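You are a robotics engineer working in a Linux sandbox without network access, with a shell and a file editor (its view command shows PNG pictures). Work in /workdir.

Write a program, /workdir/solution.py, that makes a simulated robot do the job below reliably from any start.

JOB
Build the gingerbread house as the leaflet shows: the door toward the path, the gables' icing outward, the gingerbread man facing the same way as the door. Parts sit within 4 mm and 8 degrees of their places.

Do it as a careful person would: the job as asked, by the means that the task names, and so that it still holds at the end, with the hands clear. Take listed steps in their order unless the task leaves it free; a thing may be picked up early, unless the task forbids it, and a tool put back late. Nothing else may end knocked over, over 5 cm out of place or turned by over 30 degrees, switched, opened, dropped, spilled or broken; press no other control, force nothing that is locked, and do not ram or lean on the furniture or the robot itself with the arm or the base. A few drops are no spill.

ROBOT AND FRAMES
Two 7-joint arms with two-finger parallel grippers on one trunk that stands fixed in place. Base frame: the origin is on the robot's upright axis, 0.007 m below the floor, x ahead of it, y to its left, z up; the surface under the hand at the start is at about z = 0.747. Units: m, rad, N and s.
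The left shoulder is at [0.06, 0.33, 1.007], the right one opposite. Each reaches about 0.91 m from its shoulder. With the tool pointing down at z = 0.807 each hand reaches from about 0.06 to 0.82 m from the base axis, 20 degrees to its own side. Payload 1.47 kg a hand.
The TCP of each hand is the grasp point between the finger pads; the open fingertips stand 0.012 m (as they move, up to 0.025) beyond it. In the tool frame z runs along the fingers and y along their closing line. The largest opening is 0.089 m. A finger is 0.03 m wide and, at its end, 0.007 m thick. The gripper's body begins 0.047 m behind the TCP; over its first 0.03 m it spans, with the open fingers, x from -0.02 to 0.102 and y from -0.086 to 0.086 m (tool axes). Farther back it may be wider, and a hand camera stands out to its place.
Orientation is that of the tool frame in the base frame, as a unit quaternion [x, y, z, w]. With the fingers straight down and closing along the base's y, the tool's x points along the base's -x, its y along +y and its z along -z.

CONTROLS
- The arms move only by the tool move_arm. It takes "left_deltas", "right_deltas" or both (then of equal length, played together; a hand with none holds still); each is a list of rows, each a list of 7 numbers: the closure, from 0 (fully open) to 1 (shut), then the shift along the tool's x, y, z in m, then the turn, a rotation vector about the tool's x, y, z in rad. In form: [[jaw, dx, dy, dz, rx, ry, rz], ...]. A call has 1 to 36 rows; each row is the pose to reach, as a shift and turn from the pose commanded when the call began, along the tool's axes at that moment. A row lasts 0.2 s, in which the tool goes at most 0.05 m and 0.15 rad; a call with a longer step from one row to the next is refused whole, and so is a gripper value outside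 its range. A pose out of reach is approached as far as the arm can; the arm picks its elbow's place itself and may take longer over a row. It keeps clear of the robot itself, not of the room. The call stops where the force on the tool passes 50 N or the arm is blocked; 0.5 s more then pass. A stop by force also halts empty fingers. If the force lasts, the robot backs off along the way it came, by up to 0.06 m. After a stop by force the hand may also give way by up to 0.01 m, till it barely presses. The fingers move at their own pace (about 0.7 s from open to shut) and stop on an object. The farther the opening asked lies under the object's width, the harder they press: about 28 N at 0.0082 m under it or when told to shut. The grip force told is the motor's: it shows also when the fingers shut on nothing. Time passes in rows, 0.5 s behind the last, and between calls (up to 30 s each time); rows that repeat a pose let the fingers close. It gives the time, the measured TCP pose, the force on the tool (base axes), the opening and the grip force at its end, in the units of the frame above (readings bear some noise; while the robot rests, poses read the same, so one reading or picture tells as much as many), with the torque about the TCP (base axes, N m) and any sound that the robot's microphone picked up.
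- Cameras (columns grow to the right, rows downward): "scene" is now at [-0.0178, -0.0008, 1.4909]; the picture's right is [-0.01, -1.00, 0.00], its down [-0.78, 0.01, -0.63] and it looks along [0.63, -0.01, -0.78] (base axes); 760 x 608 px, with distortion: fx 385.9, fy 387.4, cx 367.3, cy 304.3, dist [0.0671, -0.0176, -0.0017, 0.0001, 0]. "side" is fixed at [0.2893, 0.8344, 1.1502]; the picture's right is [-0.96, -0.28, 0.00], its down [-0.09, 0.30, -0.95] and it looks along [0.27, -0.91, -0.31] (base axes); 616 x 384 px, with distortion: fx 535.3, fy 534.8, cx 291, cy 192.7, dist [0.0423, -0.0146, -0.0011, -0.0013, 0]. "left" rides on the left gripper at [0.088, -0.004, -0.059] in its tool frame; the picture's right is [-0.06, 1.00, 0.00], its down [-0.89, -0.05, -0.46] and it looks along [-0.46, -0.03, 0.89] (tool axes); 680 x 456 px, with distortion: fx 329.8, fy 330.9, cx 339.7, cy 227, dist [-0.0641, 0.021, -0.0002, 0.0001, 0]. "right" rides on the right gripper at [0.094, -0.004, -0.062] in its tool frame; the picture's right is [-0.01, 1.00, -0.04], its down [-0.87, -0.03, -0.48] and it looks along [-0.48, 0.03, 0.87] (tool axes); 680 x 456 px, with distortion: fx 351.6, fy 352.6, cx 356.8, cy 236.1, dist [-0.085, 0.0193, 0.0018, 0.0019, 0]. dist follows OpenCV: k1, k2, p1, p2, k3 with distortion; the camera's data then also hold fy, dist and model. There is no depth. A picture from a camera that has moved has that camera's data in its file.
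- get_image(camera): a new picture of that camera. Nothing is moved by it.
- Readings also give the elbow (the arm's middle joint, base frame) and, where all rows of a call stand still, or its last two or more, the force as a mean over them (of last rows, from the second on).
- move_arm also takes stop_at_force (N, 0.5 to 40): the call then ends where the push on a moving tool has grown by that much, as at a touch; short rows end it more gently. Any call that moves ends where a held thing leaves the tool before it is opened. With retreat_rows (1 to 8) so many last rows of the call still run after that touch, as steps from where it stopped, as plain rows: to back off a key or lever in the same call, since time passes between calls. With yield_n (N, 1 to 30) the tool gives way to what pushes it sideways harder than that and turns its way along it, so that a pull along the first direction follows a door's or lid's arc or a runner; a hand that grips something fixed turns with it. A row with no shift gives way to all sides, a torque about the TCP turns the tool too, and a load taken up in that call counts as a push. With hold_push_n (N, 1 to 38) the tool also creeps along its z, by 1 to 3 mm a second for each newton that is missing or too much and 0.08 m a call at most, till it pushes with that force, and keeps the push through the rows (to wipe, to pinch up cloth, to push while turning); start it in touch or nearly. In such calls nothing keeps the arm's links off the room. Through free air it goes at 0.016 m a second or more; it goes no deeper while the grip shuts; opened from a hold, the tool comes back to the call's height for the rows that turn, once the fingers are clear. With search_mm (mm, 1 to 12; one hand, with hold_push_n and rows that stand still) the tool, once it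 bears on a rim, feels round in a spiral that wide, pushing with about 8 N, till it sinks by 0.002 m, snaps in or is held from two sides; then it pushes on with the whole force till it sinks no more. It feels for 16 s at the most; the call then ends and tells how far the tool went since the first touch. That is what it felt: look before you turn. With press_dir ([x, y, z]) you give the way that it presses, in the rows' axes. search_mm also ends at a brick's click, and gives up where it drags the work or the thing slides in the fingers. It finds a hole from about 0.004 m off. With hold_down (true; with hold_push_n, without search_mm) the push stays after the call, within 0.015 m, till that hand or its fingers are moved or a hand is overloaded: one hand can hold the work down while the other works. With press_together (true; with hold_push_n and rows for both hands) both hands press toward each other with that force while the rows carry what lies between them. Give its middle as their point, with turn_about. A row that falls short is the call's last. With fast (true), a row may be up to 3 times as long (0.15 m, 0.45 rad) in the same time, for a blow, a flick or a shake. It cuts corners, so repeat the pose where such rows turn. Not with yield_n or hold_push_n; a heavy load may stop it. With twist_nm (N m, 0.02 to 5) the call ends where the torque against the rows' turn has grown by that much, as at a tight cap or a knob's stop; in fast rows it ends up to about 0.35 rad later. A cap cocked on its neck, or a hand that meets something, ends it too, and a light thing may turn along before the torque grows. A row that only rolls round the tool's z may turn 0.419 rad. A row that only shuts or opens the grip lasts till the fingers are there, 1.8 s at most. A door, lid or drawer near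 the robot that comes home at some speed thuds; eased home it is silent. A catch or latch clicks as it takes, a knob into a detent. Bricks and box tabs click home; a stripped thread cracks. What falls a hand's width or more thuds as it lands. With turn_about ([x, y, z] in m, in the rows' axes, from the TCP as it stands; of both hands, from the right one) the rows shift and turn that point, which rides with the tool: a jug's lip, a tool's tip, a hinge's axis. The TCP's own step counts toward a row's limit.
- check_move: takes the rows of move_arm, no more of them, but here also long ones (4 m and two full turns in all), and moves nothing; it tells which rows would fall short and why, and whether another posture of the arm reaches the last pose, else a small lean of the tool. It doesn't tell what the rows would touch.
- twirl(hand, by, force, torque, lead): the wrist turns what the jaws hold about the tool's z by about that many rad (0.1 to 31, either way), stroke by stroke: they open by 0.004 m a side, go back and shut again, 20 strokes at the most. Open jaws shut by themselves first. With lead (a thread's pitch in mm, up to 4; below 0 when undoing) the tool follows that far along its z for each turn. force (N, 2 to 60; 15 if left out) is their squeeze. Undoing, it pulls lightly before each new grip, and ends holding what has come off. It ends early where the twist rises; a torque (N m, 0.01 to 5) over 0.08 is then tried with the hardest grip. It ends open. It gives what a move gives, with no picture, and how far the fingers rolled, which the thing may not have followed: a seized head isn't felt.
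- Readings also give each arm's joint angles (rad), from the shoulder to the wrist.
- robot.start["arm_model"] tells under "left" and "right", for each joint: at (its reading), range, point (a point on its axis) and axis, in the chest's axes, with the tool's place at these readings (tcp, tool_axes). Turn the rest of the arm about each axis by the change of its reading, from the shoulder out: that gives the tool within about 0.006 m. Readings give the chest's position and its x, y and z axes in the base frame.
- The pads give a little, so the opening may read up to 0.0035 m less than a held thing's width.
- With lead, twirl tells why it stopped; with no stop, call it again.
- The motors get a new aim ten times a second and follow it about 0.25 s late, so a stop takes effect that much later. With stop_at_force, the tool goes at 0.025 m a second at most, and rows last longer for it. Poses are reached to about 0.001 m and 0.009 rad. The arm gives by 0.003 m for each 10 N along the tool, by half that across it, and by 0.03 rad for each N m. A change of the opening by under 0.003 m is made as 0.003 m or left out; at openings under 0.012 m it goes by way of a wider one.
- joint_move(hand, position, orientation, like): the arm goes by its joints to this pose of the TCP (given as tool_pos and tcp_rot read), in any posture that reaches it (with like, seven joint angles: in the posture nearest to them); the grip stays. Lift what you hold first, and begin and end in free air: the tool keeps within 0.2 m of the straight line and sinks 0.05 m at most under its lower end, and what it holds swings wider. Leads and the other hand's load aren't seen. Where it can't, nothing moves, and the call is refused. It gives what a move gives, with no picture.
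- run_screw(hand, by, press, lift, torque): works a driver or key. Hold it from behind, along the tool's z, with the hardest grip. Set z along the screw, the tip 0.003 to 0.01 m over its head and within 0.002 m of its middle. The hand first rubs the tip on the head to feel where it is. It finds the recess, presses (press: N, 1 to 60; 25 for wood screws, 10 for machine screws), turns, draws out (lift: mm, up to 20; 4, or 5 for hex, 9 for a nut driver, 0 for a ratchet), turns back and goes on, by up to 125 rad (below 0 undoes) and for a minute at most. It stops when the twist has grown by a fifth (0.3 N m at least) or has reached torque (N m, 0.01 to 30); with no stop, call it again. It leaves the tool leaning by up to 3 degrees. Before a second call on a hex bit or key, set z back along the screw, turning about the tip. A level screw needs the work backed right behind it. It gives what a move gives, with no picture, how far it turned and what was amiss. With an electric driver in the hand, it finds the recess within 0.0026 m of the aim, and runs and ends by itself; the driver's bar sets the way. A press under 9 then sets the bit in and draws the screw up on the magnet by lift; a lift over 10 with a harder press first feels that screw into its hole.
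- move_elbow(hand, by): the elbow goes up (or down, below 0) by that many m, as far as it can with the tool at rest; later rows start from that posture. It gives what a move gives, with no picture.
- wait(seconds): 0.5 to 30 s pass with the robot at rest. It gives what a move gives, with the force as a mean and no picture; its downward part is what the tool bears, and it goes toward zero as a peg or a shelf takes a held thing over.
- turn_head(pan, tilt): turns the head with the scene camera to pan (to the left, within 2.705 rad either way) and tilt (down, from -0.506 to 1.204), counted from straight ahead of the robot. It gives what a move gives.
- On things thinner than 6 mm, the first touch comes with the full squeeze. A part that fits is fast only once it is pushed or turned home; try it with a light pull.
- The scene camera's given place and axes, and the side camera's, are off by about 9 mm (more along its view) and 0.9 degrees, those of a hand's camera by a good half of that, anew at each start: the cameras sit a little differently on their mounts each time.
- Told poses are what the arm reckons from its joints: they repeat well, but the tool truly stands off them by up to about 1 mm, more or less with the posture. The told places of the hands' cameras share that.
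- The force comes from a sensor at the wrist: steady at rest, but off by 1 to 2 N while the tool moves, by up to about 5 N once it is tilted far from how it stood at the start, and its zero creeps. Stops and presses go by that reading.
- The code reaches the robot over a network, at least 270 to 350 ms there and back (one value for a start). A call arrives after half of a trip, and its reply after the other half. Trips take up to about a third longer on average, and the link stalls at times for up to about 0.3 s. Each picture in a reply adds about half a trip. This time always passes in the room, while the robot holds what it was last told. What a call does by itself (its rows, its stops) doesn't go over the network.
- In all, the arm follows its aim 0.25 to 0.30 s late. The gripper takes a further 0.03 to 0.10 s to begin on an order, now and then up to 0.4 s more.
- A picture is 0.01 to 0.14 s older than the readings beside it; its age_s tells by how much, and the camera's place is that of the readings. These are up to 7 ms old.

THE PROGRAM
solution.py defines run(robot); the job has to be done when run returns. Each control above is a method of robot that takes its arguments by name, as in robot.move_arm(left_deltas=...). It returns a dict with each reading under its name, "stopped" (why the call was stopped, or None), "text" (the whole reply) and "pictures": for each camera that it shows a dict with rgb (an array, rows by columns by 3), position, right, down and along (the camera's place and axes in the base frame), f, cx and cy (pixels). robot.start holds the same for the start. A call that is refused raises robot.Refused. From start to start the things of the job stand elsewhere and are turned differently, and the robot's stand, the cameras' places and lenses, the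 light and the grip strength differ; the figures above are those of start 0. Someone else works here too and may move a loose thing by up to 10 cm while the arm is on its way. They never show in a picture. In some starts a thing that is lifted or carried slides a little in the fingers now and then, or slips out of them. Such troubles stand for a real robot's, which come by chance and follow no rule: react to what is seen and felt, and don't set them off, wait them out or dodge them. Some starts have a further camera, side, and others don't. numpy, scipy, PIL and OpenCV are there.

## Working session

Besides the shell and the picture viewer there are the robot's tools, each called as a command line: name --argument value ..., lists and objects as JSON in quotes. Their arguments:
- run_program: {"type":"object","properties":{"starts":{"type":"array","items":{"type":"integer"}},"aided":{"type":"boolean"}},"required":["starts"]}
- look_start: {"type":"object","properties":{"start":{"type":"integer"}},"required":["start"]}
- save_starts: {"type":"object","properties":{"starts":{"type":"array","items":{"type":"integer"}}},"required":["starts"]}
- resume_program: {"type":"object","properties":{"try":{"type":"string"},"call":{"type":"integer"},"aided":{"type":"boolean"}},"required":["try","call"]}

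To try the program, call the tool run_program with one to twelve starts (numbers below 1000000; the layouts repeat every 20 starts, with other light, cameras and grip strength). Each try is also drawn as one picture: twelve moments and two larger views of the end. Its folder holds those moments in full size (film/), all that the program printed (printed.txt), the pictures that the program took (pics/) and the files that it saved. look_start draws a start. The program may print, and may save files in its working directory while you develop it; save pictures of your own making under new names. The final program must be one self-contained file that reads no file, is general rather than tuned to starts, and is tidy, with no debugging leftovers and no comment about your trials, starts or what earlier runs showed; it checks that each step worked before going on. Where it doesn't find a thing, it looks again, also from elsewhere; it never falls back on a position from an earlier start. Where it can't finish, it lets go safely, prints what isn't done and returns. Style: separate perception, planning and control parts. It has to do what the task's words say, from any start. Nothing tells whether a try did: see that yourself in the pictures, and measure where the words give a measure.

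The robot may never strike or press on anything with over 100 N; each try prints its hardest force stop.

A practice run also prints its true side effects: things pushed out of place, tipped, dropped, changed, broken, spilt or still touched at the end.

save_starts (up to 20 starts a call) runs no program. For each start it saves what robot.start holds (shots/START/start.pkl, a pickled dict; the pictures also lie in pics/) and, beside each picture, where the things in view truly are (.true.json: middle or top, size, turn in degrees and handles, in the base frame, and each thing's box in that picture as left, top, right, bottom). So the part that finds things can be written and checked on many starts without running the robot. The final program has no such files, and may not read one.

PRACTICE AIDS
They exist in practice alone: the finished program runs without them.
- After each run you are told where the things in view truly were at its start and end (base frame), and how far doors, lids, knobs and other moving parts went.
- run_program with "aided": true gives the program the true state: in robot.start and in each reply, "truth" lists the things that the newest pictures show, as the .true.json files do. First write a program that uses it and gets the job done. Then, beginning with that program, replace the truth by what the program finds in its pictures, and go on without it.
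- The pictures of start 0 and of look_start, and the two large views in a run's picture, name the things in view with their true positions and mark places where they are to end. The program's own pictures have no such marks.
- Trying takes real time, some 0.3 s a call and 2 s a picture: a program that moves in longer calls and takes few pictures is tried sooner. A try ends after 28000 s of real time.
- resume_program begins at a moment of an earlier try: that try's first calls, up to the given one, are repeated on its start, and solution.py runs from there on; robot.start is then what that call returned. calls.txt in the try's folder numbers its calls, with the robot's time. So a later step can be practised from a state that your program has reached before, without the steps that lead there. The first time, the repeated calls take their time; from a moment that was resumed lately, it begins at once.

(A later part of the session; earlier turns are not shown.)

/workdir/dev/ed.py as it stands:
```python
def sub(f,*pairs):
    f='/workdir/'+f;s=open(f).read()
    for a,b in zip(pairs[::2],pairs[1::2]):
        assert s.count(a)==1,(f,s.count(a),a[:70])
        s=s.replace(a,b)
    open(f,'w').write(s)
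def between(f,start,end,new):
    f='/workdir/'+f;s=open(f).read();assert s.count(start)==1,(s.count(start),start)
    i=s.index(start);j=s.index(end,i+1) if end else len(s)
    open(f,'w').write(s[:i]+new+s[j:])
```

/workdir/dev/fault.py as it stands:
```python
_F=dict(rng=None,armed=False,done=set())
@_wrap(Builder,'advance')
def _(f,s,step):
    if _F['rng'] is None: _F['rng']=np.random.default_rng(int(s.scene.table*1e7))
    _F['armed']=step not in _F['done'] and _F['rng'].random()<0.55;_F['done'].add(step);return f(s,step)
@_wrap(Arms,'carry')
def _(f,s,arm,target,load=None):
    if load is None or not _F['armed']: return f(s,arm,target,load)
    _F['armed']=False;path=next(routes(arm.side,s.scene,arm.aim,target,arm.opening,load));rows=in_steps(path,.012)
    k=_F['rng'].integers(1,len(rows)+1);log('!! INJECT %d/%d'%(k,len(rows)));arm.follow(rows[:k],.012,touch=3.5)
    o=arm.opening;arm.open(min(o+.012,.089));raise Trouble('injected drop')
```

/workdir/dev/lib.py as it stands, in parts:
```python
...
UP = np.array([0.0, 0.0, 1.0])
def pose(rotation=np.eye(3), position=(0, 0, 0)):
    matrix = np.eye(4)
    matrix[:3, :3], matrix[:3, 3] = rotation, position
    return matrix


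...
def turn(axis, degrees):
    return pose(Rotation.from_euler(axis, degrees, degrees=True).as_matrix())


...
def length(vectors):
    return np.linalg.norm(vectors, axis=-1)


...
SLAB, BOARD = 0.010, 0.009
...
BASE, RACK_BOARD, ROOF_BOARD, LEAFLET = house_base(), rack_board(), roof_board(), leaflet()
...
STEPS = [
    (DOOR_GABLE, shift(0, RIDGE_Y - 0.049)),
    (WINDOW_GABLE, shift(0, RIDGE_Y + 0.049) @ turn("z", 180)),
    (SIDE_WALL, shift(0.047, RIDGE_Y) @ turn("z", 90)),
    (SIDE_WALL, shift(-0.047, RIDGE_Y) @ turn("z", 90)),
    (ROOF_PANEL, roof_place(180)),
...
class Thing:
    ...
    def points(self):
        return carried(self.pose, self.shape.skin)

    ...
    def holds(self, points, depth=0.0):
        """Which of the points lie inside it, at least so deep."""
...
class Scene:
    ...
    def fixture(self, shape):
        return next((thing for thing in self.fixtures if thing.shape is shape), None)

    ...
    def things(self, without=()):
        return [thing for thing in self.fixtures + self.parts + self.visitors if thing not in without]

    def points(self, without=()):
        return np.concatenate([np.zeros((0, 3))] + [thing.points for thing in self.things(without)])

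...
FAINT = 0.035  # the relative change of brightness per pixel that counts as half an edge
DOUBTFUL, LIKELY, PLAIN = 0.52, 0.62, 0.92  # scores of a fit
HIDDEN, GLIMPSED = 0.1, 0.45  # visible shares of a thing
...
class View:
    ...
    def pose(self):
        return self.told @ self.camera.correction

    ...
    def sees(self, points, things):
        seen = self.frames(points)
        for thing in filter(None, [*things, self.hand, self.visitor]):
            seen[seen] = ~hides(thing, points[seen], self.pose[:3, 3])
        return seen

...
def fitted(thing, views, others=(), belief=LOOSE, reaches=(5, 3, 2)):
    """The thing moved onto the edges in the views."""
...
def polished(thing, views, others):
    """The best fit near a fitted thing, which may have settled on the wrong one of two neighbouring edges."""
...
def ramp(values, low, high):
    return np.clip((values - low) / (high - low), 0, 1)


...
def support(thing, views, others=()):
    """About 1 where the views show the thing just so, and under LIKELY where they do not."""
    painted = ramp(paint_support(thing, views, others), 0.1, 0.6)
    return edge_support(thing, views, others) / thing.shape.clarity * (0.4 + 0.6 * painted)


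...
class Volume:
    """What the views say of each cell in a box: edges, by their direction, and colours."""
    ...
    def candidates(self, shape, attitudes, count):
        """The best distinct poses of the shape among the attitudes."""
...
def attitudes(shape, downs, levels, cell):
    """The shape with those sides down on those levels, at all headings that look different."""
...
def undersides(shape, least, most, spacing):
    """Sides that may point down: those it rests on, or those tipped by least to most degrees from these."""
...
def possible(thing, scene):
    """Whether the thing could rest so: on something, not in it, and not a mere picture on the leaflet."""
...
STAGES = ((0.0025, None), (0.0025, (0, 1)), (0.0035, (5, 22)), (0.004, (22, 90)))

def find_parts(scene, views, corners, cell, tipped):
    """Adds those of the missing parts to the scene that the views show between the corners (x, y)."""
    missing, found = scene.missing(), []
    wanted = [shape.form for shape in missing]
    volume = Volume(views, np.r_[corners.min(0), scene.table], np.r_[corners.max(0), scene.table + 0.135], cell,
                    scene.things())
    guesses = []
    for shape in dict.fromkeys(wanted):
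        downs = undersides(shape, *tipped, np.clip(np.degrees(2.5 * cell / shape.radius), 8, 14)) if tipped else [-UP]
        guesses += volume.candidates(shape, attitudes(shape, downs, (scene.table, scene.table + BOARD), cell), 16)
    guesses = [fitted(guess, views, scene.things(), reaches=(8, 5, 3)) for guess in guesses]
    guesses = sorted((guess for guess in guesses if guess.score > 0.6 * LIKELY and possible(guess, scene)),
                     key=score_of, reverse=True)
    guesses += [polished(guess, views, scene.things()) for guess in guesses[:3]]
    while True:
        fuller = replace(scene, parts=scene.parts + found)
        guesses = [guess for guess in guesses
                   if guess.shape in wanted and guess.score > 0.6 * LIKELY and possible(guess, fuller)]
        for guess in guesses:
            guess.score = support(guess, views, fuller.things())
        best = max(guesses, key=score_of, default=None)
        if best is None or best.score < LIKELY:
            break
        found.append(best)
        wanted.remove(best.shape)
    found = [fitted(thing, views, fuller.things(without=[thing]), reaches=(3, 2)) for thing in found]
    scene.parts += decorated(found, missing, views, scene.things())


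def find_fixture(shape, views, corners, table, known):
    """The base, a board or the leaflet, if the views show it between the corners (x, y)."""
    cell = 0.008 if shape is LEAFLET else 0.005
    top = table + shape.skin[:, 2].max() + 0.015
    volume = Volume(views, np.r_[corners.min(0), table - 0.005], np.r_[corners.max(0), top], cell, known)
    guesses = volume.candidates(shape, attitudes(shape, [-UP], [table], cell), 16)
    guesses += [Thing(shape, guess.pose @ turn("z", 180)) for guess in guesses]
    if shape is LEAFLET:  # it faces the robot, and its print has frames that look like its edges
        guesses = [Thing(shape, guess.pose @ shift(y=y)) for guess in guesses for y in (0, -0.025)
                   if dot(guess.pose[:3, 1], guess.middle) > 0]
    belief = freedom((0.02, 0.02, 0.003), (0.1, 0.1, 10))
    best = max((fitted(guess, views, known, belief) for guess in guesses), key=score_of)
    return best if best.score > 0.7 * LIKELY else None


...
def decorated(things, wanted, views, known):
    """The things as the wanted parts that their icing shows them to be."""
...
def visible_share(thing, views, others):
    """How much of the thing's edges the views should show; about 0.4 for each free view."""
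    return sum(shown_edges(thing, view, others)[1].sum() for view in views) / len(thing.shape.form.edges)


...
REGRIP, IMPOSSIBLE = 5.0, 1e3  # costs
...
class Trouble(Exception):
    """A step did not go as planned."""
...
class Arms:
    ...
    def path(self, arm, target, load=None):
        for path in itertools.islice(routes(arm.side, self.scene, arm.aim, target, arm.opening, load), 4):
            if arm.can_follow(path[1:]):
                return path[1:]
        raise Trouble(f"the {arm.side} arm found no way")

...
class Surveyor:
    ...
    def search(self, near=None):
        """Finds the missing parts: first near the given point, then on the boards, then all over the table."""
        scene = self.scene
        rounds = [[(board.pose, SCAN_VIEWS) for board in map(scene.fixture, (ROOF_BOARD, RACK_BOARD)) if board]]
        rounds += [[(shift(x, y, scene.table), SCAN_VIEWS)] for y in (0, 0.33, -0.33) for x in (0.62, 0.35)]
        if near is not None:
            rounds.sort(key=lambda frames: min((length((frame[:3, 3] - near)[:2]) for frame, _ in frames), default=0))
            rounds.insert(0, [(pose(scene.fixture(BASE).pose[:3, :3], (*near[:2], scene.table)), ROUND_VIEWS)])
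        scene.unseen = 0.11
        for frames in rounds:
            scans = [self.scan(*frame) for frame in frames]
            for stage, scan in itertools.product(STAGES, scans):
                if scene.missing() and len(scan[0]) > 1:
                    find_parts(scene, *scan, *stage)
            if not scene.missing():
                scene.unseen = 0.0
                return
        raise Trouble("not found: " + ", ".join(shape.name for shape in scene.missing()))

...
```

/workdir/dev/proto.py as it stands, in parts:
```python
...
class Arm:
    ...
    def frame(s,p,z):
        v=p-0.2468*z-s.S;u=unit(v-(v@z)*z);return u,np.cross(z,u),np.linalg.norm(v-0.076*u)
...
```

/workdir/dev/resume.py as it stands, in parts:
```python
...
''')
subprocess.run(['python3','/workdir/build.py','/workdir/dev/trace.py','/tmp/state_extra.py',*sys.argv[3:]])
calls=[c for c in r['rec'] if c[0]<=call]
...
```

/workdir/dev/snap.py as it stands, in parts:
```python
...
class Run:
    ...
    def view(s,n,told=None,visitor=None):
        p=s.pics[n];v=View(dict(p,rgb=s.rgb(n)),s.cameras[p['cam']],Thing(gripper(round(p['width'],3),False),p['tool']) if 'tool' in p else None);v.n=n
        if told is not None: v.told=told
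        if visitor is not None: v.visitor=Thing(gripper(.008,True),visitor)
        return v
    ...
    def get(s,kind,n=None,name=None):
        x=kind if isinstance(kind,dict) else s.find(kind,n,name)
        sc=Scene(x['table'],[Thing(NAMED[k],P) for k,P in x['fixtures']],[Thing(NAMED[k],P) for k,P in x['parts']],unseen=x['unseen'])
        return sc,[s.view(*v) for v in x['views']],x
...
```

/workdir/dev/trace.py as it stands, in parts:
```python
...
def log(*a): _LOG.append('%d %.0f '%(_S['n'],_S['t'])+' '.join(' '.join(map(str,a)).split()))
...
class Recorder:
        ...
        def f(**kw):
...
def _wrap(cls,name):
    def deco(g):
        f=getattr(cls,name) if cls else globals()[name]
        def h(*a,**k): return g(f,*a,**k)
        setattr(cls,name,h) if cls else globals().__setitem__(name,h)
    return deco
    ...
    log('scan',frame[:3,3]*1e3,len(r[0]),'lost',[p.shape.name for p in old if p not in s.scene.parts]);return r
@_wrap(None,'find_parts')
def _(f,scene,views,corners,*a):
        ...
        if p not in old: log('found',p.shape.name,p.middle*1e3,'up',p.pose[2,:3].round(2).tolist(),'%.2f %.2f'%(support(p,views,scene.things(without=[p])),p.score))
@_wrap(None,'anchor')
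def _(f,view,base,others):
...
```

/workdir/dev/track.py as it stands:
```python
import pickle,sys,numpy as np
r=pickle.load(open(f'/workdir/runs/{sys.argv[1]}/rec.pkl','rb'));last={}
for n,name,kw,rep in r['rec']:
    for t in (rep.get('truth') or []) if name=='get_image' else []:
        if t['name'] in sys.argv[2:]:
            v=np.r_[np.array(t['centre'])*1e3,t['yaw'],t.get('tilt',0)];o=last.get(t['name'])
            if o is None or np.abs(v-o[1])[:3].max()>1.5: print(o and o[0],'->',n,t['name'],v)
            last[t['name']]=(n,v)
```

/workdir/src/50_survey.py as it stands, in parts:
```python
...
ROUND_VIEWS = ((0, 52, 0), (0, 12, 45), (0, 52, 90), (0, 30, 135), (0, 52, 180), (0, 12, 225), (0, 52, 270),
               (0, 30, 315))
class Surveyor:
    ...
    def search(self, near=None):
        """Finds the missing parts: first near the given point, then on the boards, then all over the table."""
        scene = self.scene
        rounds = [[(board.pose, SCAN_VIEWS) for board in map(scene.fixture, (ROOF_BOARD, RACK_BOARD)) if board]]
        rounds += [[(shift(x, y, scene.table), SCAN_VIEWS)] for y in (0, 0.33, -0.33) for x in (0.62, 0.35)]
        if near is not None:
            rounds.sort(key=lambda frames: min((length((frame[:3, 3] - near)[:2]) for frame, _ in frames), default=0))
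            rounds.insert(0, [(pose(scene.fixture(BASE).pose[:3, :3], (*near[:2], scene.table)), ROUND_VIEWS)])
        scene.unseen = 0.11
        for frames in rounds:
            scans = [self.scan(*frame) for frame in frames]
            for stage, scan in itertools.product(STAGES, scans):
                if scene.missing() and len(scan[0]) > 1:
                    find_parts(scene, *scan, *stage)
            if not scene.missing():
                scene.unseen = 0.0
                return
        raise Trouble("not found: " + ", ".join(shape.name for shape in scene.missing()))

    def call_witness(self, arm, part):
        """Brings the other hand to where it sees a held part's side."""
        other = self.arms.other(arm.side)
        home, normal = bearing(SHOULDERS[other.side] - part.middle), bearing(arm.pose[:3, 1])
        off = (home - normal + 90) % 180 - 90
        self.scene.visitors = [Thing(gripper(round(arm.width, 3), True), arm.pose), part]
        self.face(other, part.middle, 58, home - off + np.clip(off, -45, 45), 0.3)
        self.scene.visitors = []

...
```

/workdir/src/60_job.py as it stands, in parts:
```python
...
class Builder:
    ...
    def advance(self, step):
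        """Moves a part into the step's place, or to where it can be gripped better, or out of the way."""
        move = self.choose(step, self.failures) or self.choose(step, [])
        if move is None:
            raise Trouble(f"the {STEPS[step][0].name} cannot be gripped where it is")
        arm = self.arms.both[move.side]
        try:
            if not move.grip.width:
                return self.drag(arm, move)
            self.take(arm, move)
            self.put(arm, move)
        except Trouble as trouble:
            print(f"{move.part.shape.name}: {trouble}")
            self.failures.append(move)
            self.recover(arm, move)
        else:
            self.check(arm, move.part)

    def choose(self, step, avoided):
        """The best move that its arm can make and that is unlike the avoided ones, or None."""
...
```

```bash
cd /workdir; for s in 1 18 24; do echo == $s; grep -E "plan|TROUBLE|!!|NO MOVE|lost \['|END" runs/031_start$s/log.txt | grep -v "injected" | sed 's/ q\[.*//; s/from \[[^]]*\]//' | cut -c1-130; done; tail -n 22 runs/031_start22/log.txt | cut -c1-160
```

```text
== 1
94 163 plan left door gable w8 pen0.0 cost 0.0 tilt 0>0  15s
103 202 !! INJECT 24/29
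133 252 plan left door gable w8 pen0.0 cost 0.0 tilt 0>0  6s
162 307 plan left window gable w8 pen0.0 cost 0.0 tilt 0>0  2s
192 367 plan left side wall w8 pen0.0 cost 0.0 tilt 1>0  9s
228 446 plan left side wall w8 pen0.2 cost 0.6 tilt 15>15  4s
236 465 !! INJECT 11/19
266 513 plan left side wall w8 pen0.0 cost 0.0 tilt 1>0  6s
301 585 plan left roof panel w19 pen0.0 cost 0.9 tilt 0>35  14s
335 675 plan right roof panel w19 pen0.1 cost 0.7 tilt 0>35  9s
344 690 !! INJECT 10/28
373 734 plan right roof panel w19 pen0.0 cost 0.4 tilt 0>35  11s
434 862 plan right chimney w26 pen0.0 cost 0.1 tilt 1>0  8s
443 877 !! INJECT 36/39
479 976 plan right chimney w26 pen0.1 cost 2.0 tilt 57>60  19s
509 1037 plan right gingerbread man w8 pen0.1 cost 1.0 tilt 15>15  5s
518 1057 !! INJECT 7/42
574 1178 scan [350. 330. 748.3] 8 lost ['tree']
630 1292 plan left gingerbread man w48 pen1.0 cost 7.9 tilt 21>45  REGRIP [295. 120. 748.3] 11s
688 1408 plan left gingerbread man w8 pen0.1 cost 0.2 tilt 0>0  2s
721 1471 plan left tree w8 pen0.1 cost 0.7 tilt 34>30  5s
729 1489 !! INJECT 21/35
759 1539 plan left tree w74 pen1.6 cost 14.2 tilt 26>15  REGRIP [282.3 154.8 752.3] 10s
793 1621 plan right tree w40 pen1.6 cost 6.5 tilt 30>60  12s
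831 1709 plan right peppermint stick w12 pen0.0 cost 0.2 tilt 1>0  25s
875 1805 plan right peppermint stick w12 pen0.1 cost 0.2 tilt 14>15  14s
883 1820 !! INJECT 39/53
917 1908 plan right peppermint stick w12 pen0.6 cost 2.5 tilt 62>30  28s
977 2021 END real 2001 waiting 1654 pics 263
== 18
95 168 plan left door gable w8 pen0.0 cost 0.0 tilt 0>0  14s
104 209 !! INJECT 27/32
134 261 plan left door gable w8 pen0.0 cost 0.0 tilt 0>0  16s
163 338 plan left window gable w8 pen0.0 cost 0.2 tilt 15>15  2s
197 416 plan right side wall w8 pen0.2 cost 1.7 tilt 15>15  11s
206 434 !! INJECT 2/46
240 500 plan right side wall w8 pen0.5 cost 4.2 tilt 0>0  17s
281 599 plan left side wall w8 pen0.0 cost 0.0 tilt 1>0  6s
319 682 plan right roof panel w19 pen0.8 cost 1.3 tilt 30>17  17s
350 747 plan right roof panel w19 pen0.0 cost 0.4 tilt 0>35  5s
381 816 plan right chimney w32 pen0.0 cost 0.1 tilt 15>15  4s
390 835 !! INJECT 17/42
423 905 plan left chimney w32 pen0.5 cost 4.4 tilt 30>60  15s
459 988 plan right gingerbread man w8 pen0.0 cost 0.5 tilt 0>0  7s
468 1005 !! INJECT 29/54
499 1088 plan left gingerbread man w8 pen1.1 cost 7.4 tilt 16>45  REGRIP [460. -30. 748.4] 23s
533 1150 plan right gingerbread man w8 pen0.0 cost 0.2 tilt 0>0  6s
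577 1236 plan left tree w8 pen0.0 cost 0.0 tilt 0>0  10s
585 1251 !! INJECT 21/34
615 1301 plan left tree w8 pen0.0 cost 0.0 tilt 0>0  8s
652 1393 plan right peppermint stick w12 pen0.0 cost 0.0 tilt 1>0  24s
685 1469 plan right peppermint stick w12 pen0.1 cost 0.2 tilt 14>15  9s
694 1497 !! INJECT 30/36
726 1570 plan left peppermint stick w12 pen0.0 cost 0.2 tilt 0>0  20s
782 1682 END real 1720 waiting 1422 pics 205
== 24
94 166 plan left door gable w8 pen0.0 cost 0.2 tilt 15>15  16s
129 272 plan right window gable w8 pen0.0 cost 1.2 tilt 30>30  8s
160 338 plan right side wall w8 pen0.2 cost 0.9 tilt 15>15  8s
170 374 !! stopped in row 35 (right hand): the held thing left the tool; the commanded pose is now the measured one []
170 374 TROUBLE the part slipped out of the fingers
197 413 plan right side wall w8 pen0.5 cost 6.0 tilt 15>15  15s
235 514 plan right side wall w68 pen1.6 cost 12.2 tilt 12>75  REGRIP [ 491.9 -153.4 790.8] 10s
250 545 TROUBLE the left arm found no way
254 545 TROUBLE the left arm found no way
258 545 TROUBLE the left arm found no way
262 545 TROUBLE the left arm found no way
266 545 TROUBLE the left arm found no way
270 545 TROUBLE the left arm found no way
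274 545 TROUBLE the left arm found no way
278 545 TROUBLE the left arm found no way
282 545 TROUBLE the left arm found no way
286 545 TROUBLE the left arm found no way
290 545 TROUBLE the left arm found no way
294 545 TROUBLE the left arm found no way
312 594 plan left side wall w8 pen0.1 cost 7.8 tilt 45>45  REGRIP [ 490. -105. 746.8] 19s
346 672 plan right side wall w8 pen0.2 cost 0.4 tilt 15>15  6s
396 780 plan right roof panel w19 pen0.8 cost 1.1 tilt 30>17  15s
405 796 !! INJECT 4/32
434 837 plan right roof panel w19 pen0.8 cost 1.2 tilt 30>17  11s
464 911 plan right roof panel w19 pen0.0 cost 0.4 tilt 0>35  7s
472 932 !! INJECT 6/40
501 970 plan right roof panel w19 pen0.0 cost 0.4 tilt 0>35  7s
533 1046 plan right chimney w32 pen0.5 cost 2.9 tilt 60>30  4s
542 1068 !! INJECT 1/47
573 1116 plan right chimney w32 pen0.5 cost 2.7 tilt 62>30  9s
605 1210 plan right gingerbread man w8 pen0.8 cost 2.1 tilt 15>15  4s
644 1308 plan left tree w8 pen0.0 cost 0.0 tilt 0>0  12s
652 1322 !! INJECT 20/50
682 1371 plan left tree w8 pen0.0 cost 0.0 tilt 0>0  6s
719 1462 plan right peppermint stick w12 pen0.0 cost 0.0 tilt 0>0  22s
728 1480 !! INJECT 19/63
757 1526 plan right peppermint stick w12 pen0.0 cost 0.0 tilt 0>0  20s
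787 1616 plan right peppermint stick w12 pen1.1 cost 3.4 tilt 60>30  9s
796 1641 !! INJECT 16/42
828 1706 plan left peppermint stick w12 pen1.1 cost 4.2 tilt 60>30  17s
886 1815 END real 1804 waiting 1524 pics 221
379 826 ===== 7 gingerbread man
382 834 plan left gingerbread man w8 pen0.0 cost 0.0 tilt 1>0 from [462.3 244.4 789.1] 8s q[-0.5 -0.6 -0.1 2.3 -0. 1.5 -1.8]
386 842 refit gingerbread man 1 0.88 [0.1 0.1 0. ][-0. -0. 0.6] T-me [-0.5 0.2 0.9] tilt 0/0.5
388 845 refit gingerbread man 1 0.86 [-0.1 -0. 0. ][-0. -0. 0.4] T-me [-0.4 0.2 0.9] tilt 0/0.6
390 850 close True 0.008 11.3
391 852 !! INJECT 30/50
393 865 TROUBLE injected drop
398 877 untwist left q[-2.4 1.1 2.4 2.2 -0.6 1.8 -1.1] > [-0.6 -0.6 -0. 2.3 -0. 1.5 -1.8]
423 916 fixture house base 8 1.12 [-0.7 -0.4 -0.2][0. 0. 0.1]
423 916 refit door gable 8 1.08 [ 0.3 0.2 -0.5][ 0. -0. -0.2] T-me [ 0.1 -0.1 0.5] tilt 0/0.1
423 916 scan [481.1 81. 746.2] 8 lost []
423 916 stage (0.0025, None) 2s
423 916 stage (0.0025, (0, 1)) 3s
423 916 stage (0.0035, (5, 22)) 7s
423 916 found gingerbread man [621.9 258.7 766.1] up [-0.41, 0.9, -0.11] 0.74 0.00
423 916 ===== 7 gingerbread man
423 916 NO MOVE
423 916 ===== 7 gingerbread man
423 916 NO MOVE
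423 916 TROUBLE the gingerbread man cannot be gripped where it is
423 916 final [('door', [0.1, -0.4, -0.5]), ('wind', [0.8, -0.4, -0.9]), ('side', [-0.5, -0.4, -0.3]), ('side', [0.7, 0.5, -0.5]), ('roof', [0.6, 0.7, -0.9]), (
425 943 END real 961 waiting 809 pics 111
```

View /workdir/runs/031_start22/film.png

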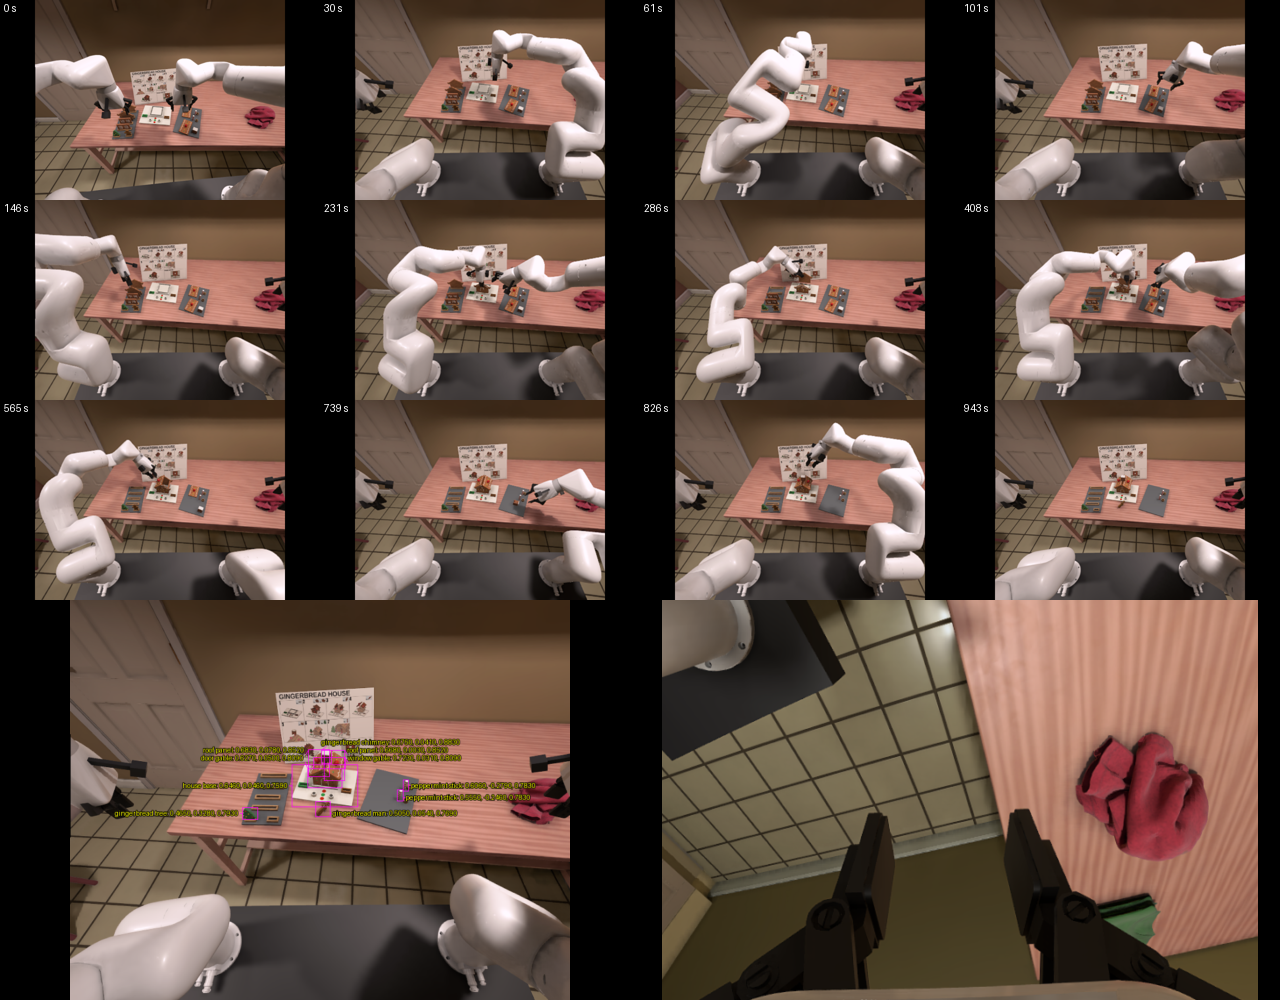

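```bash
cd /workdir; grep -h " found " runs/0{27,30,31}*/log.txt | grep -v TROUBLE | python3 -c "
import sys,re,collections
D=collections.defaultdict(list)
for l in sys.stdin:
    m=re.match(r'(\d+) \d+ found (.*?) \[.*up \[(.*)\] (\S+)',l);up=eval(m[3])
    D[(m[2].split()[-1],abs(up[2])>.98)].append(float(m[4]))
for k in sorted(D): print(k,len(D[k]),sorted(D[k])[:7],max(D[k]))
"; cd dev; cat > t1.py <<'E'
from snap import *
import lib,time
r=Run('031_start22');sc,views,x=r.get('scan',423)
for st in STAGES:
    s2=replace(sc,parts=list(sc.parts));t=time.time();find_parts(s2,views,x['corners'],*st)
    for p in s2.parts[len(sc.parts):]:
        print(st,p.middle,p.pose[2,:3],support(p,views,sc.things()),[round(float(visible_share(p,[v],sc.things())),2) for v in views],[f.holds(p.points,.002).mean() for f in sc.fixtures],time.time()-t)
E
python3 t1.py
```

```text
('chimney', False) 9 [0.76, 0.79, 0.81, 0.85, 0.86, 0.91, 0.92] 1.08
('chimney', True) 18 [1.02, 1.04, 1.07, 1.07, 1.08, 1.09, 1.11] 1.22
('gable', False) 2 [0.98, 1.0] 1.0
('gable', True) 47 [0.89, 0.92, 0.95, 0.96, 0.96, 0.99, 1.02] 1.32
('man', False) 3 [0.74, 0.98, 1.03] 1.03
('man', True) 22 [0.94, 0.94, 0.98, 1.0, 1.04, 1.05, 1.06] 1.24
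('panel', True) 49 [0.92, 1.01, 1.03, 1.03, 1.05, 1.06, 1.08] 1.34
('stick', False) 4 [0.75, 0.79, 0.8, 0.83] 0.83
('stick', True) 45 [0.78, 0.86, 0.88, 0.88, 0.89, 0.91, 0.92] 1.17
('tree', False) 3 [1.04, 1.14, 1.25] 1.25
('tree', True) 24 [0.96, 0.99, 1.0, 1.01, 1.03, 1.05, 1.05] 1.31
('wall', False) 3 [0.63, 0.93, 1.1] 1.1
('wall', True) 47 [0.58, 0.74, 0.83, 0.87, 0.87, 0.88, 0.88] 1.08
(0.0035, (5, 22)) [0.62 0.26 0.77] [-0.41  0.9  -0.11] 0.7350905800011072 [0.03, 0.21, 0.0, 0.02, 0.0, 0.0, 0.27, 0.25] [np.float64(0.0), np.float64(0.19360902255639098), np.float64(0.0), np.float64(0.0)] 6.460794925689697
(0.004, (22, 90)) [0.51 0.05 0.77] [-0.97  0.    0.25] 1.089309917357775 [0.36, 0.31, 0.28, 0.32, 0.34, 0.29, 0.32, 0.35] [np.float64(0.0), np.float64(0.0), np.float64(0.0), np.float64(0.0)] 11.256643056869507
```

```bash
cd /workdir/dev; python3 - <<'E'
from ed import *
between('src/20_perception.py','def find_parts','def find_fixture','''def guessed_parts(scene, views, corners, cell, tipped):
    """Where the views suggest missing parts between the corners (x, y)."""
    volume = Volume(views, np.r_[corners.min(0), scene.table], np.r_[corners.max(0), scene.table + 0.135], cell,
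                    scene.things())
    guesses = []
    for shape in dict.fromkeys(shape.form for shape in scene.missing()):
        downs = undersides(shape, *tipped, np.clip(np.degrees(2.5 * cell / shape.radius), 8, 14)) if tipped else [-UP]
        guesses += volume.candidates(shape, attitudes(shape, downs, (scene.table, scene.table + BOARD), cell), 16)
    guesses = [fitted(guess, views, scene.things(), reaches=(8, 5, 3)) for guess in guesses]
    guesses = sorted((guess for guess in guesses if guess.score > 0.6 * LIKELY and possible(guess, scene)),
                     key=score_of, reverse=True)
    return guesses + [polished(guess, views, scene.things()) for guess in guesses[:3]]


def credibility(thing, views, others):
    """The support for a thing, marked down if few of the views could have told against it."""
    witnesses = sum(view.sees(thing.points[::12], others).mean() for view in views)
    return support(thing, views, others) * ramp(witnesses, -4, 4.5)


def adopt(scene, guesses, views, least):
    """Adds the most credible guesses to the scene, as far as such parts are missing."""
    missing, found = scene.missing(), []
    wanted = [shape.form for shape in missing]
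    while True:
        fuller = replace(scene, parts=scene.parts + found)
        guesses = [Thing(guess.shape, guess.pose, credibility(guess, views, fuller.things())) for guess in guesses
                   if guess.shape in wanted and guess.score > 0.5 * LIKELY and possible(guess, fuller)]
        best = max(guesses, key=score_of, default=None)
        if best is None or best.score < least:
            break
        found.append(best)
        wanted.remove(best.shape)
    found = [fitted(thing, views, fuller.things(without=[thing]), reaches=(3, 2)) for thing in found]
    scene.parts += decorated(found, missing, views, scene.things())


def find_parts(scene, scans):
    """Adds the missing parts that the scans show to the scene. Weak guesses wait until no better ones can come."""
    pools = [[] for _ in scans]
    for stage, (pool, (views, corners)) in itertools.product(STAGES, zip(pools, scans)):
        if scene.missing() and len(views) > 1:
            pool += guessed_parts(scene, views, corners, *stage)
            adopt(scene, pool, views, CLEAR)
    for pool, (views, _) in zip(pools, scans):
        adopt(scene, pool, views, LIKELY)


''')
sub('src/20_perception.py','DOUBTFUL, LIKELY, PLAIN = 0.52, 0.62, 0.92','DOUBTFUL, LIKELY, CLEAR, PLAIN = 0.52, 0.62, 0.78, 0.92')
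sub('src/50_survey.py','''            scans = [self.scan(*frame) for frame in frames]
            for stage, scan in itertools.product(STAGES, scans):
                if scene.missing() and len(scan[0]) > 1:
                    find_parts(scene, *scan, *stage)
''','''            find_parts(scene, [self.scan(*frame) for frame in frames])
''')
between('dev/trace.py',"@_wrap(None,'find_parts')","@_wrap(None,'anchor')",'''@_wrap(None,'adopt')
def _(f,scene,guesses,views,least):
    old=list(scene.parts);f(scene,guesses,views,least)
    if scene.missing() or len(old)<11: log('stage',len(guesses),least)
    for p in scene.parts:
        if p not in old: log('found',p.shape.name,p.middle*1e3,'up',p.pose[2,:3].round(2).tolist(),'%.2f %.2f %.2f'%(support(p,views,scene.things(without=[p])),credibility(p,views,scene.things(without=[p])),p.score))
''')
E
cd ..; python3 build.py dev/trace.py dev/fault.py; cd dev; cat > t_scans.py <<'E'
from snap import *
import lib,time,os
np.set_printoptions(precision=1,suppress=True,linewidth=200)
runs=sorted(os.path.basename(d) for p in sys.argv[2:] for d in glob.glob('/workdir/runs/'+p))[int(sys.argv[1])::2]
_ad=lib.adopt;out=[];cnt=[0]
def ad(scene,guesses,views,least):
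    old=list(scene.parts);_ad(scene,guesses,views,least);cnt[0]+=least>.7
    for p in scene.parts:
        if p not in old: o=scene.things(without=[p]);out.append((round(float(credibility(p,views,o)),2),round(float(support(p,views,o)),2),p.shape.name.split()[-1],least))
lib.adopt=ad
for name in runs:
    r=Run(name);S=[x for x in r.snaps if x['kind']=='scan'];groups=[S[:2]]+[[x] for x in S[2:]]
    for g in groups:
        G=[r.get(x) for x in g];sc=G[-1][0]
        if not sc.missing(): continue
        out.clear();cnt[0]=0;t=time.time();find_parts(sc,[(v,x['corners']) for _,v,x in G])
        print(name[1:3],name[9:],g[-1]['n'],'st',cnt[0],'%.0fs'%(time.time()-t),*sorted(out)[:2],'MISSING' if sc.missing() else '',*[s.name for s in sc.missing()],flush=True)
E
(OMP_NUM_THREADS=1 python3 t_scans.py 0 '027*' '03*' > /tmp/h0 2>&1 &  OMP_NUM_THREADS=1 python3 t_scans.py 1 '027*' '03*' > /tmp/h1 2>&1; wait); cat /tmp/h0 /tmp/h1 | tr -d "(),'" 
```

```text
Still running in the background as job /tmp/bash_jobs.1000/e9a932b35e10 (pid 5070).
```

```bash
cat /tmp/h0 /tmp/h1 | tr -d "(),'" | awk '$7<0.85 || /MISS/ || $5>2'
```

```text
27 3 576 st 4 13s 0.75 0.75 stick 0.62 
30 25 92 st 3 19s 0.88 0.88 wall 0.78 0.92 0.92 stick 0.78 
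30 25 470 st 2 7s 0.79 0.79 chimney 0.78 
30 37 543 st 4 24s MISSING side wall
30 37 567 st 4 40s MISSING side wall
30 37 760 st 4 27s MISSING side wall
30 37 784 st 4 36s MISSING side wall
30 37 976 st 4 24s MISSING side wall
30 37 1000 st 4 37s MISSING side wall
30 37 1024 st 4 24s MISSING side wall
30 37 1051 st 4 24s MISSING side wall
30 37 1078 st 4 30s MISSING side wall
30 37 1105 st 4 29s MISSING side wall
30 37 1132 st 4 24s MISSING side wall
30 37 1160 st 4 24s MISSING side wall
30 37 1188 st 4 23s MISSING side wall
31 1 265 st 1 4s 0.83 0.83 wall 0.78 
31 1 476 st 3 18s 0.81 0.81 chimney 0.78 
31 1 549 st 4 22s MISSING gingerbread man
31 1 574 st 4 22s 0.98 0.98 man 0.78 MISSING tree
31 1 601 st 4 25s MISSING tree
31 1 913 st 2 7s 0.79 0.79 stick 0.78 
31 22 423 st 4 21s 1.09 1.09 man 0.78 
27 4 92 st 3 24s 0.86 0.86 chimney 0.78 0.97 0.97 stick 0.78 
30 36 92 st 4 25s 0.75 0.75 wall 0.78 0.88 0.88 gable 0.78 
30 39 96 st 7 40s 0.79 0.79 stick 0.78 0.94 0.94 man 0.78 
31 18 133 st 3 36s 1.04 1.04 gable 0.78 
31 18 419 st 4 32s 0.76 0.76 chimney 0.62 
31 18 496 st 4 23s 1.03 1.03 man 0.78 
31 24 93 st 3 23s 0.92 0.92 chimney 0.78 1.0 1.0 wall 0.78 
31 24 756 st 2 7s 0.8 0.8 stick 0.78 
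31 24 824 st 2 7s 0.83 0.83 stick 0.78 
```

```bash
cd /workdir; awk '$1>=505 && $1<=632' runs/031_start1/log.txt | grep -v stage | cut -c1-150; cd dev; python3 track.py 031_start1 'gingerbread man' 'gingerbread tree' | head -20
```

```text
508 1037 base True sh 0.28 1.05 [-0.7 -0.2 0. ][-0. -0. -0.1]
508 1037 refit chimney 2 0.86 [-0.3 0. -0.1][-0. -0.1 -0.2] T-me [-0.3 -0.1 1.1] tilt 0/0.1
508 1037 refit door gable 2 0.47 [ 0. -0. -0.1][ 0. -0. -0.2] T-me [-0.3 -1.1 0.4] tilt 0/0.5
508 1037 refit window gable 2 0.81 [0.1 0.4 0.2][-0.1 0.1 -0.4] T-me [-0.9 -0.1 0.4] tilt 0/0.4
508 1037 refit side wall 2 0.96 [0.3 0.2 0. ][-0. -0.1 -0.1] T-me [0.7 0.9 1.6] tilt 0/0.1
508 1037 refit roof panel 2 1.02 [ 0.3 0.4 -0.5][-0.1 0.2 -0. ] T-me [ 0.1 -0.2 0.3] tilt 35/35.4
508 1037 refit roof panel 2 0.90 [-0. -0.7 -0.2][ 0.3 0.5 -0.1] T-me [0.5 0.7 0. ] tilt 35/35.2
508 1037 ===== 7 gingerbread man
509 1037 plan right gingerbread man w8 pen0.1 cost 1.0 tilt 15>15 from [300.4 295.5 791. ] 5s q[0.4 0.6 0.2 1.1 0.2 1.6 0.1]
513 1048 refit gingerbread man 1 0.96 [-0.5 -0.2 -0. ][-0.1 -0. 0.3] T-me [-0.2 -0. 1.1] tilt 0/0.2
515 1050 refit gingerbread man 1 0.99 [-0.2 0.1 -0. ][-0.1 -0. 0.1] T-me [ 0. -0.1 1.1] tilt 0/0.1
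517 1055 close True 0.0076 22.5
518 1057 !! INJECT 7/42
520 1063 TROUBLE injected drop
549 1110 fixture rack board 8 1.24 [-0.3 0. 0.1][ 0. 0. -0.1]
549 1110 refit tree 8 0.72 [0.1 7.6 0.1][-14. -1.1 0.4] T-me [0.3 0.5 0.2] tilt 14/14.2
549 1110 scan [313.7 252.1 748.3] 8 lost []
574 1178 fixture rack board 8 1.25 [-0.2 0.1 -0. ][ 0. -0. -0.]
574 1178 refit tree 8 0.52 [ 0.1 -0.2 0. ][ 0. 0.1 -0.4] T-me [0.2 0.7 0.2] tilt 14/14.2
574 1178 scan [350. 330. 748.3] 8 lost ['tree']
574 1178 found gingerbread man [300.5 244.5 789.6] up [-0.0, 0.41, 0.91] 0.98 0.00
577 1211 untwist left q[ 0.1 -0.7 -0.5 2.3 -0.3 1.5 -1.5] > [-0.6 -0.6 -0. 2.3 -0. 1.5 -1.8]
601 1244 fixture roof board 8 1.12 [ 0.2 0.2 -0.1][-0. -0. 0.]
601 1244 refit peppermint stick 8 0.97 [ 0.1 -0.2 -0.3][-0. -0.1 -0. ] T-me [-0.5 -0.1 0.2] tilt 0/0.6
601 1244 refit peppermint stick 8 0.94 [ 0.2 0. -0.1][-0. -0.1 -0. ] T-me [-0.4 -0.2 0.3] tilt 0/0.6
601 1244 scan [ 434.3 -202. 757.2] 8 lost []
604 1254 untwist right q[ 2. 0.7 -2.8 2.3 0.2 1.5 -2.1] > [-0.6 -0.6 -0. 2.3 -0. 1.5 -1.8]
629 1292 fixture rack board 8 1.29 [ 0.1 -0.1 -0.1][ 0. -0. 0.]
629 1292 refit gingerbread man 8 0.93 [-0.1 -0.1 -0.2][-0. -0.1 -0.1] T-me [-0.6 0.2 0.6] tilt 25/24.5
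629 1292 scan [400.7 292.8 757.1] 8 lost []
629 1292 found tree [290.8 225.1 794.1] up [0.02, -0.26, 0.96] 1.04 0.00
629 1292 ===== 7 gingerbread man
630 1292 plan left gingerbread man w48 pen1.0 cost 7.9 tilt 21>45 from [300.4 244.5 789.4] REGRIP [295. 120. 748.3] 11s q[ 0.7 -0.5 -0.1 2.6 -0.5 1.1 
None -> 10 gingerbread tree [298. 227. 795. -77.   0.]
None -> 10 gingerbread man [300. 296. 792. -68.   0.]
515 -> 527 gingerbread tree [290. 225. 794. -77.  14.]
515 -> 527 gingerbread man [300. 245. 790. -56.  25.]
636 -> 644 gingerbread man [295. 121. 820. -59.   1.]
645 -> 648 gingerbread man [294. 120. 799. -59.   0.]
649 -> 654 gingerbread man [294. 120. 783. -60.   0.]
694 -> 702 gingerbread man [435. -47. 829. -81.   0.]
703 -> 706 gingerbread man [435. -49. 809. -81.   1.]
707 -> 709 gingerbread man [454. -32. 809. -81.   1.]
710 -> 715 gingerbread man [455. -31. 793. -81.   0.]
726 -> 736 gingerbread tree [292. 177. 759.  80.  86.]
765 -> 773 gingerbread tree [ 295.  120.  789. -161.   91.]
774 -> 777 gingerbread tree [ 295.  120.  770. -160.   91.]
778 -> 783 gingerbread tree [ 296.  119.  752. -160.   90.]
799 -> 807 gingerbread tree [404. 162. 832. -82.   0.]
808 -> 811 gingerbread tree [403. 161. 812. -82.   1.]
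812 -> 814 gingerbread tree [427. 152. 812. -81.   1.]
815 -> 820 gingerbread tree [427. 152. 796. -81.   0.]
```

```bash
cd /workdir/dev; python3 - <<'E'
from ed import *
sub('src/60_job.py','''        move = self.choose(step, self.failures) or self.choose(step, [])
        if move is None:
''','''        move = self.choose(step, self.failures)
        if move is None:
            self.surveyor.find_afresh(STEPS[step][0])
            move = self.choose(step, self.failures) or self.choose(step, [])
        if move is None:
''')
between('src/50_survey.py','''        if near is not None:
            rounds.sort''','''        scene.unseen = 0.11''','''        if near is not None:
            rounds.sort(key=lambda frames: min((length((frame[:3, 3] - near)[:2]) for frame, _ in frames), default=0))
            rounds.insert(0, [(pose(scene.fixture(BASE).pose[:3, :3], (*near[:2], scene.table)), ROUND_VIEWS)])
        rounds += [[(frame @ turn("z", 25), tour) for frame, tour in frames] for frames in rounds[:3]]
''')
sub('src/50_survey.py','''    def call_witness(''','''    def find_afresh(self, shape):
        """Forgets the loose parts of that shape and searches for them."""
        house = self.scene.house()
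        for part in [part for part in self.scene.parts if part.shape is shape and part not in house]:
            self.scene.parts = [other for other in self.scene.parts if other is not part]
            self.search(part.middle)

    def call_witness(''')
E
cd ..; python3 build.py dev/trace.py dev/fault.py; python3 -c "import solution"
```

```text
(no output)
```

```bash
cd /workdir/dev; python3 - <<'E'
from ed import *
sub('src/60_job.py','''        move = self.choose(step, self.failures)
        if move is None:
            self.surveyor.find_afresh(STEPS[step][0])
            move = self.choose(step, self.failures) or self.choose(step, [])
        if move is None:
            raise Trouble(f"the {STEPS[step][0].name} cannot be gripped where it is")
''','''        move = self.choose(step, self.failures) or self.choose(step, [])
        if move is None:
            print(f"{STEPS[step][0].name}: it cannot be gripped where it seems to be")
            return self.surveyor.find_afresh(STEPS[step][0])
''')
E
cd ..; python3 build.py dev/trace.py dev/fault.py; python3 -c "import solution"; cat > dev/brief.sh <<'E'
#!/bin/bash
# brief.sh RUNPREFIX : unusual events only
for d in /workdir/runs/$1*; do echo "== $(basename $d) $(grep -c ' lower ' $d/log.txt) lowers, $(grep -c ' plan ' $d/log.txt) plans, $(grep -c ' scan ' $d/log.txt) scans"; grep -E "REGRIP|TROUBLE|!!|NO MOVE|TOUCHED|lost \['|Error|icing True" $d/log.txt | grep -v -E "injected|INJECT|left the tool" | sed 's/ q\[.*//; s/from \[[^]]*\]//; s/REGRIP.*/REGRIP/' | cut -c1-130 | awk '{k=$0; sub(/^[0-9]+ [0-9]+ /,"",k); if(k==p){n++}else{if(n)print "   x"n+1; n=0; print}; p=k} END{if(n)print "   x"n+1}'; done
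E
chmod +x dev/brief.sh
```

```text
(no output)
```

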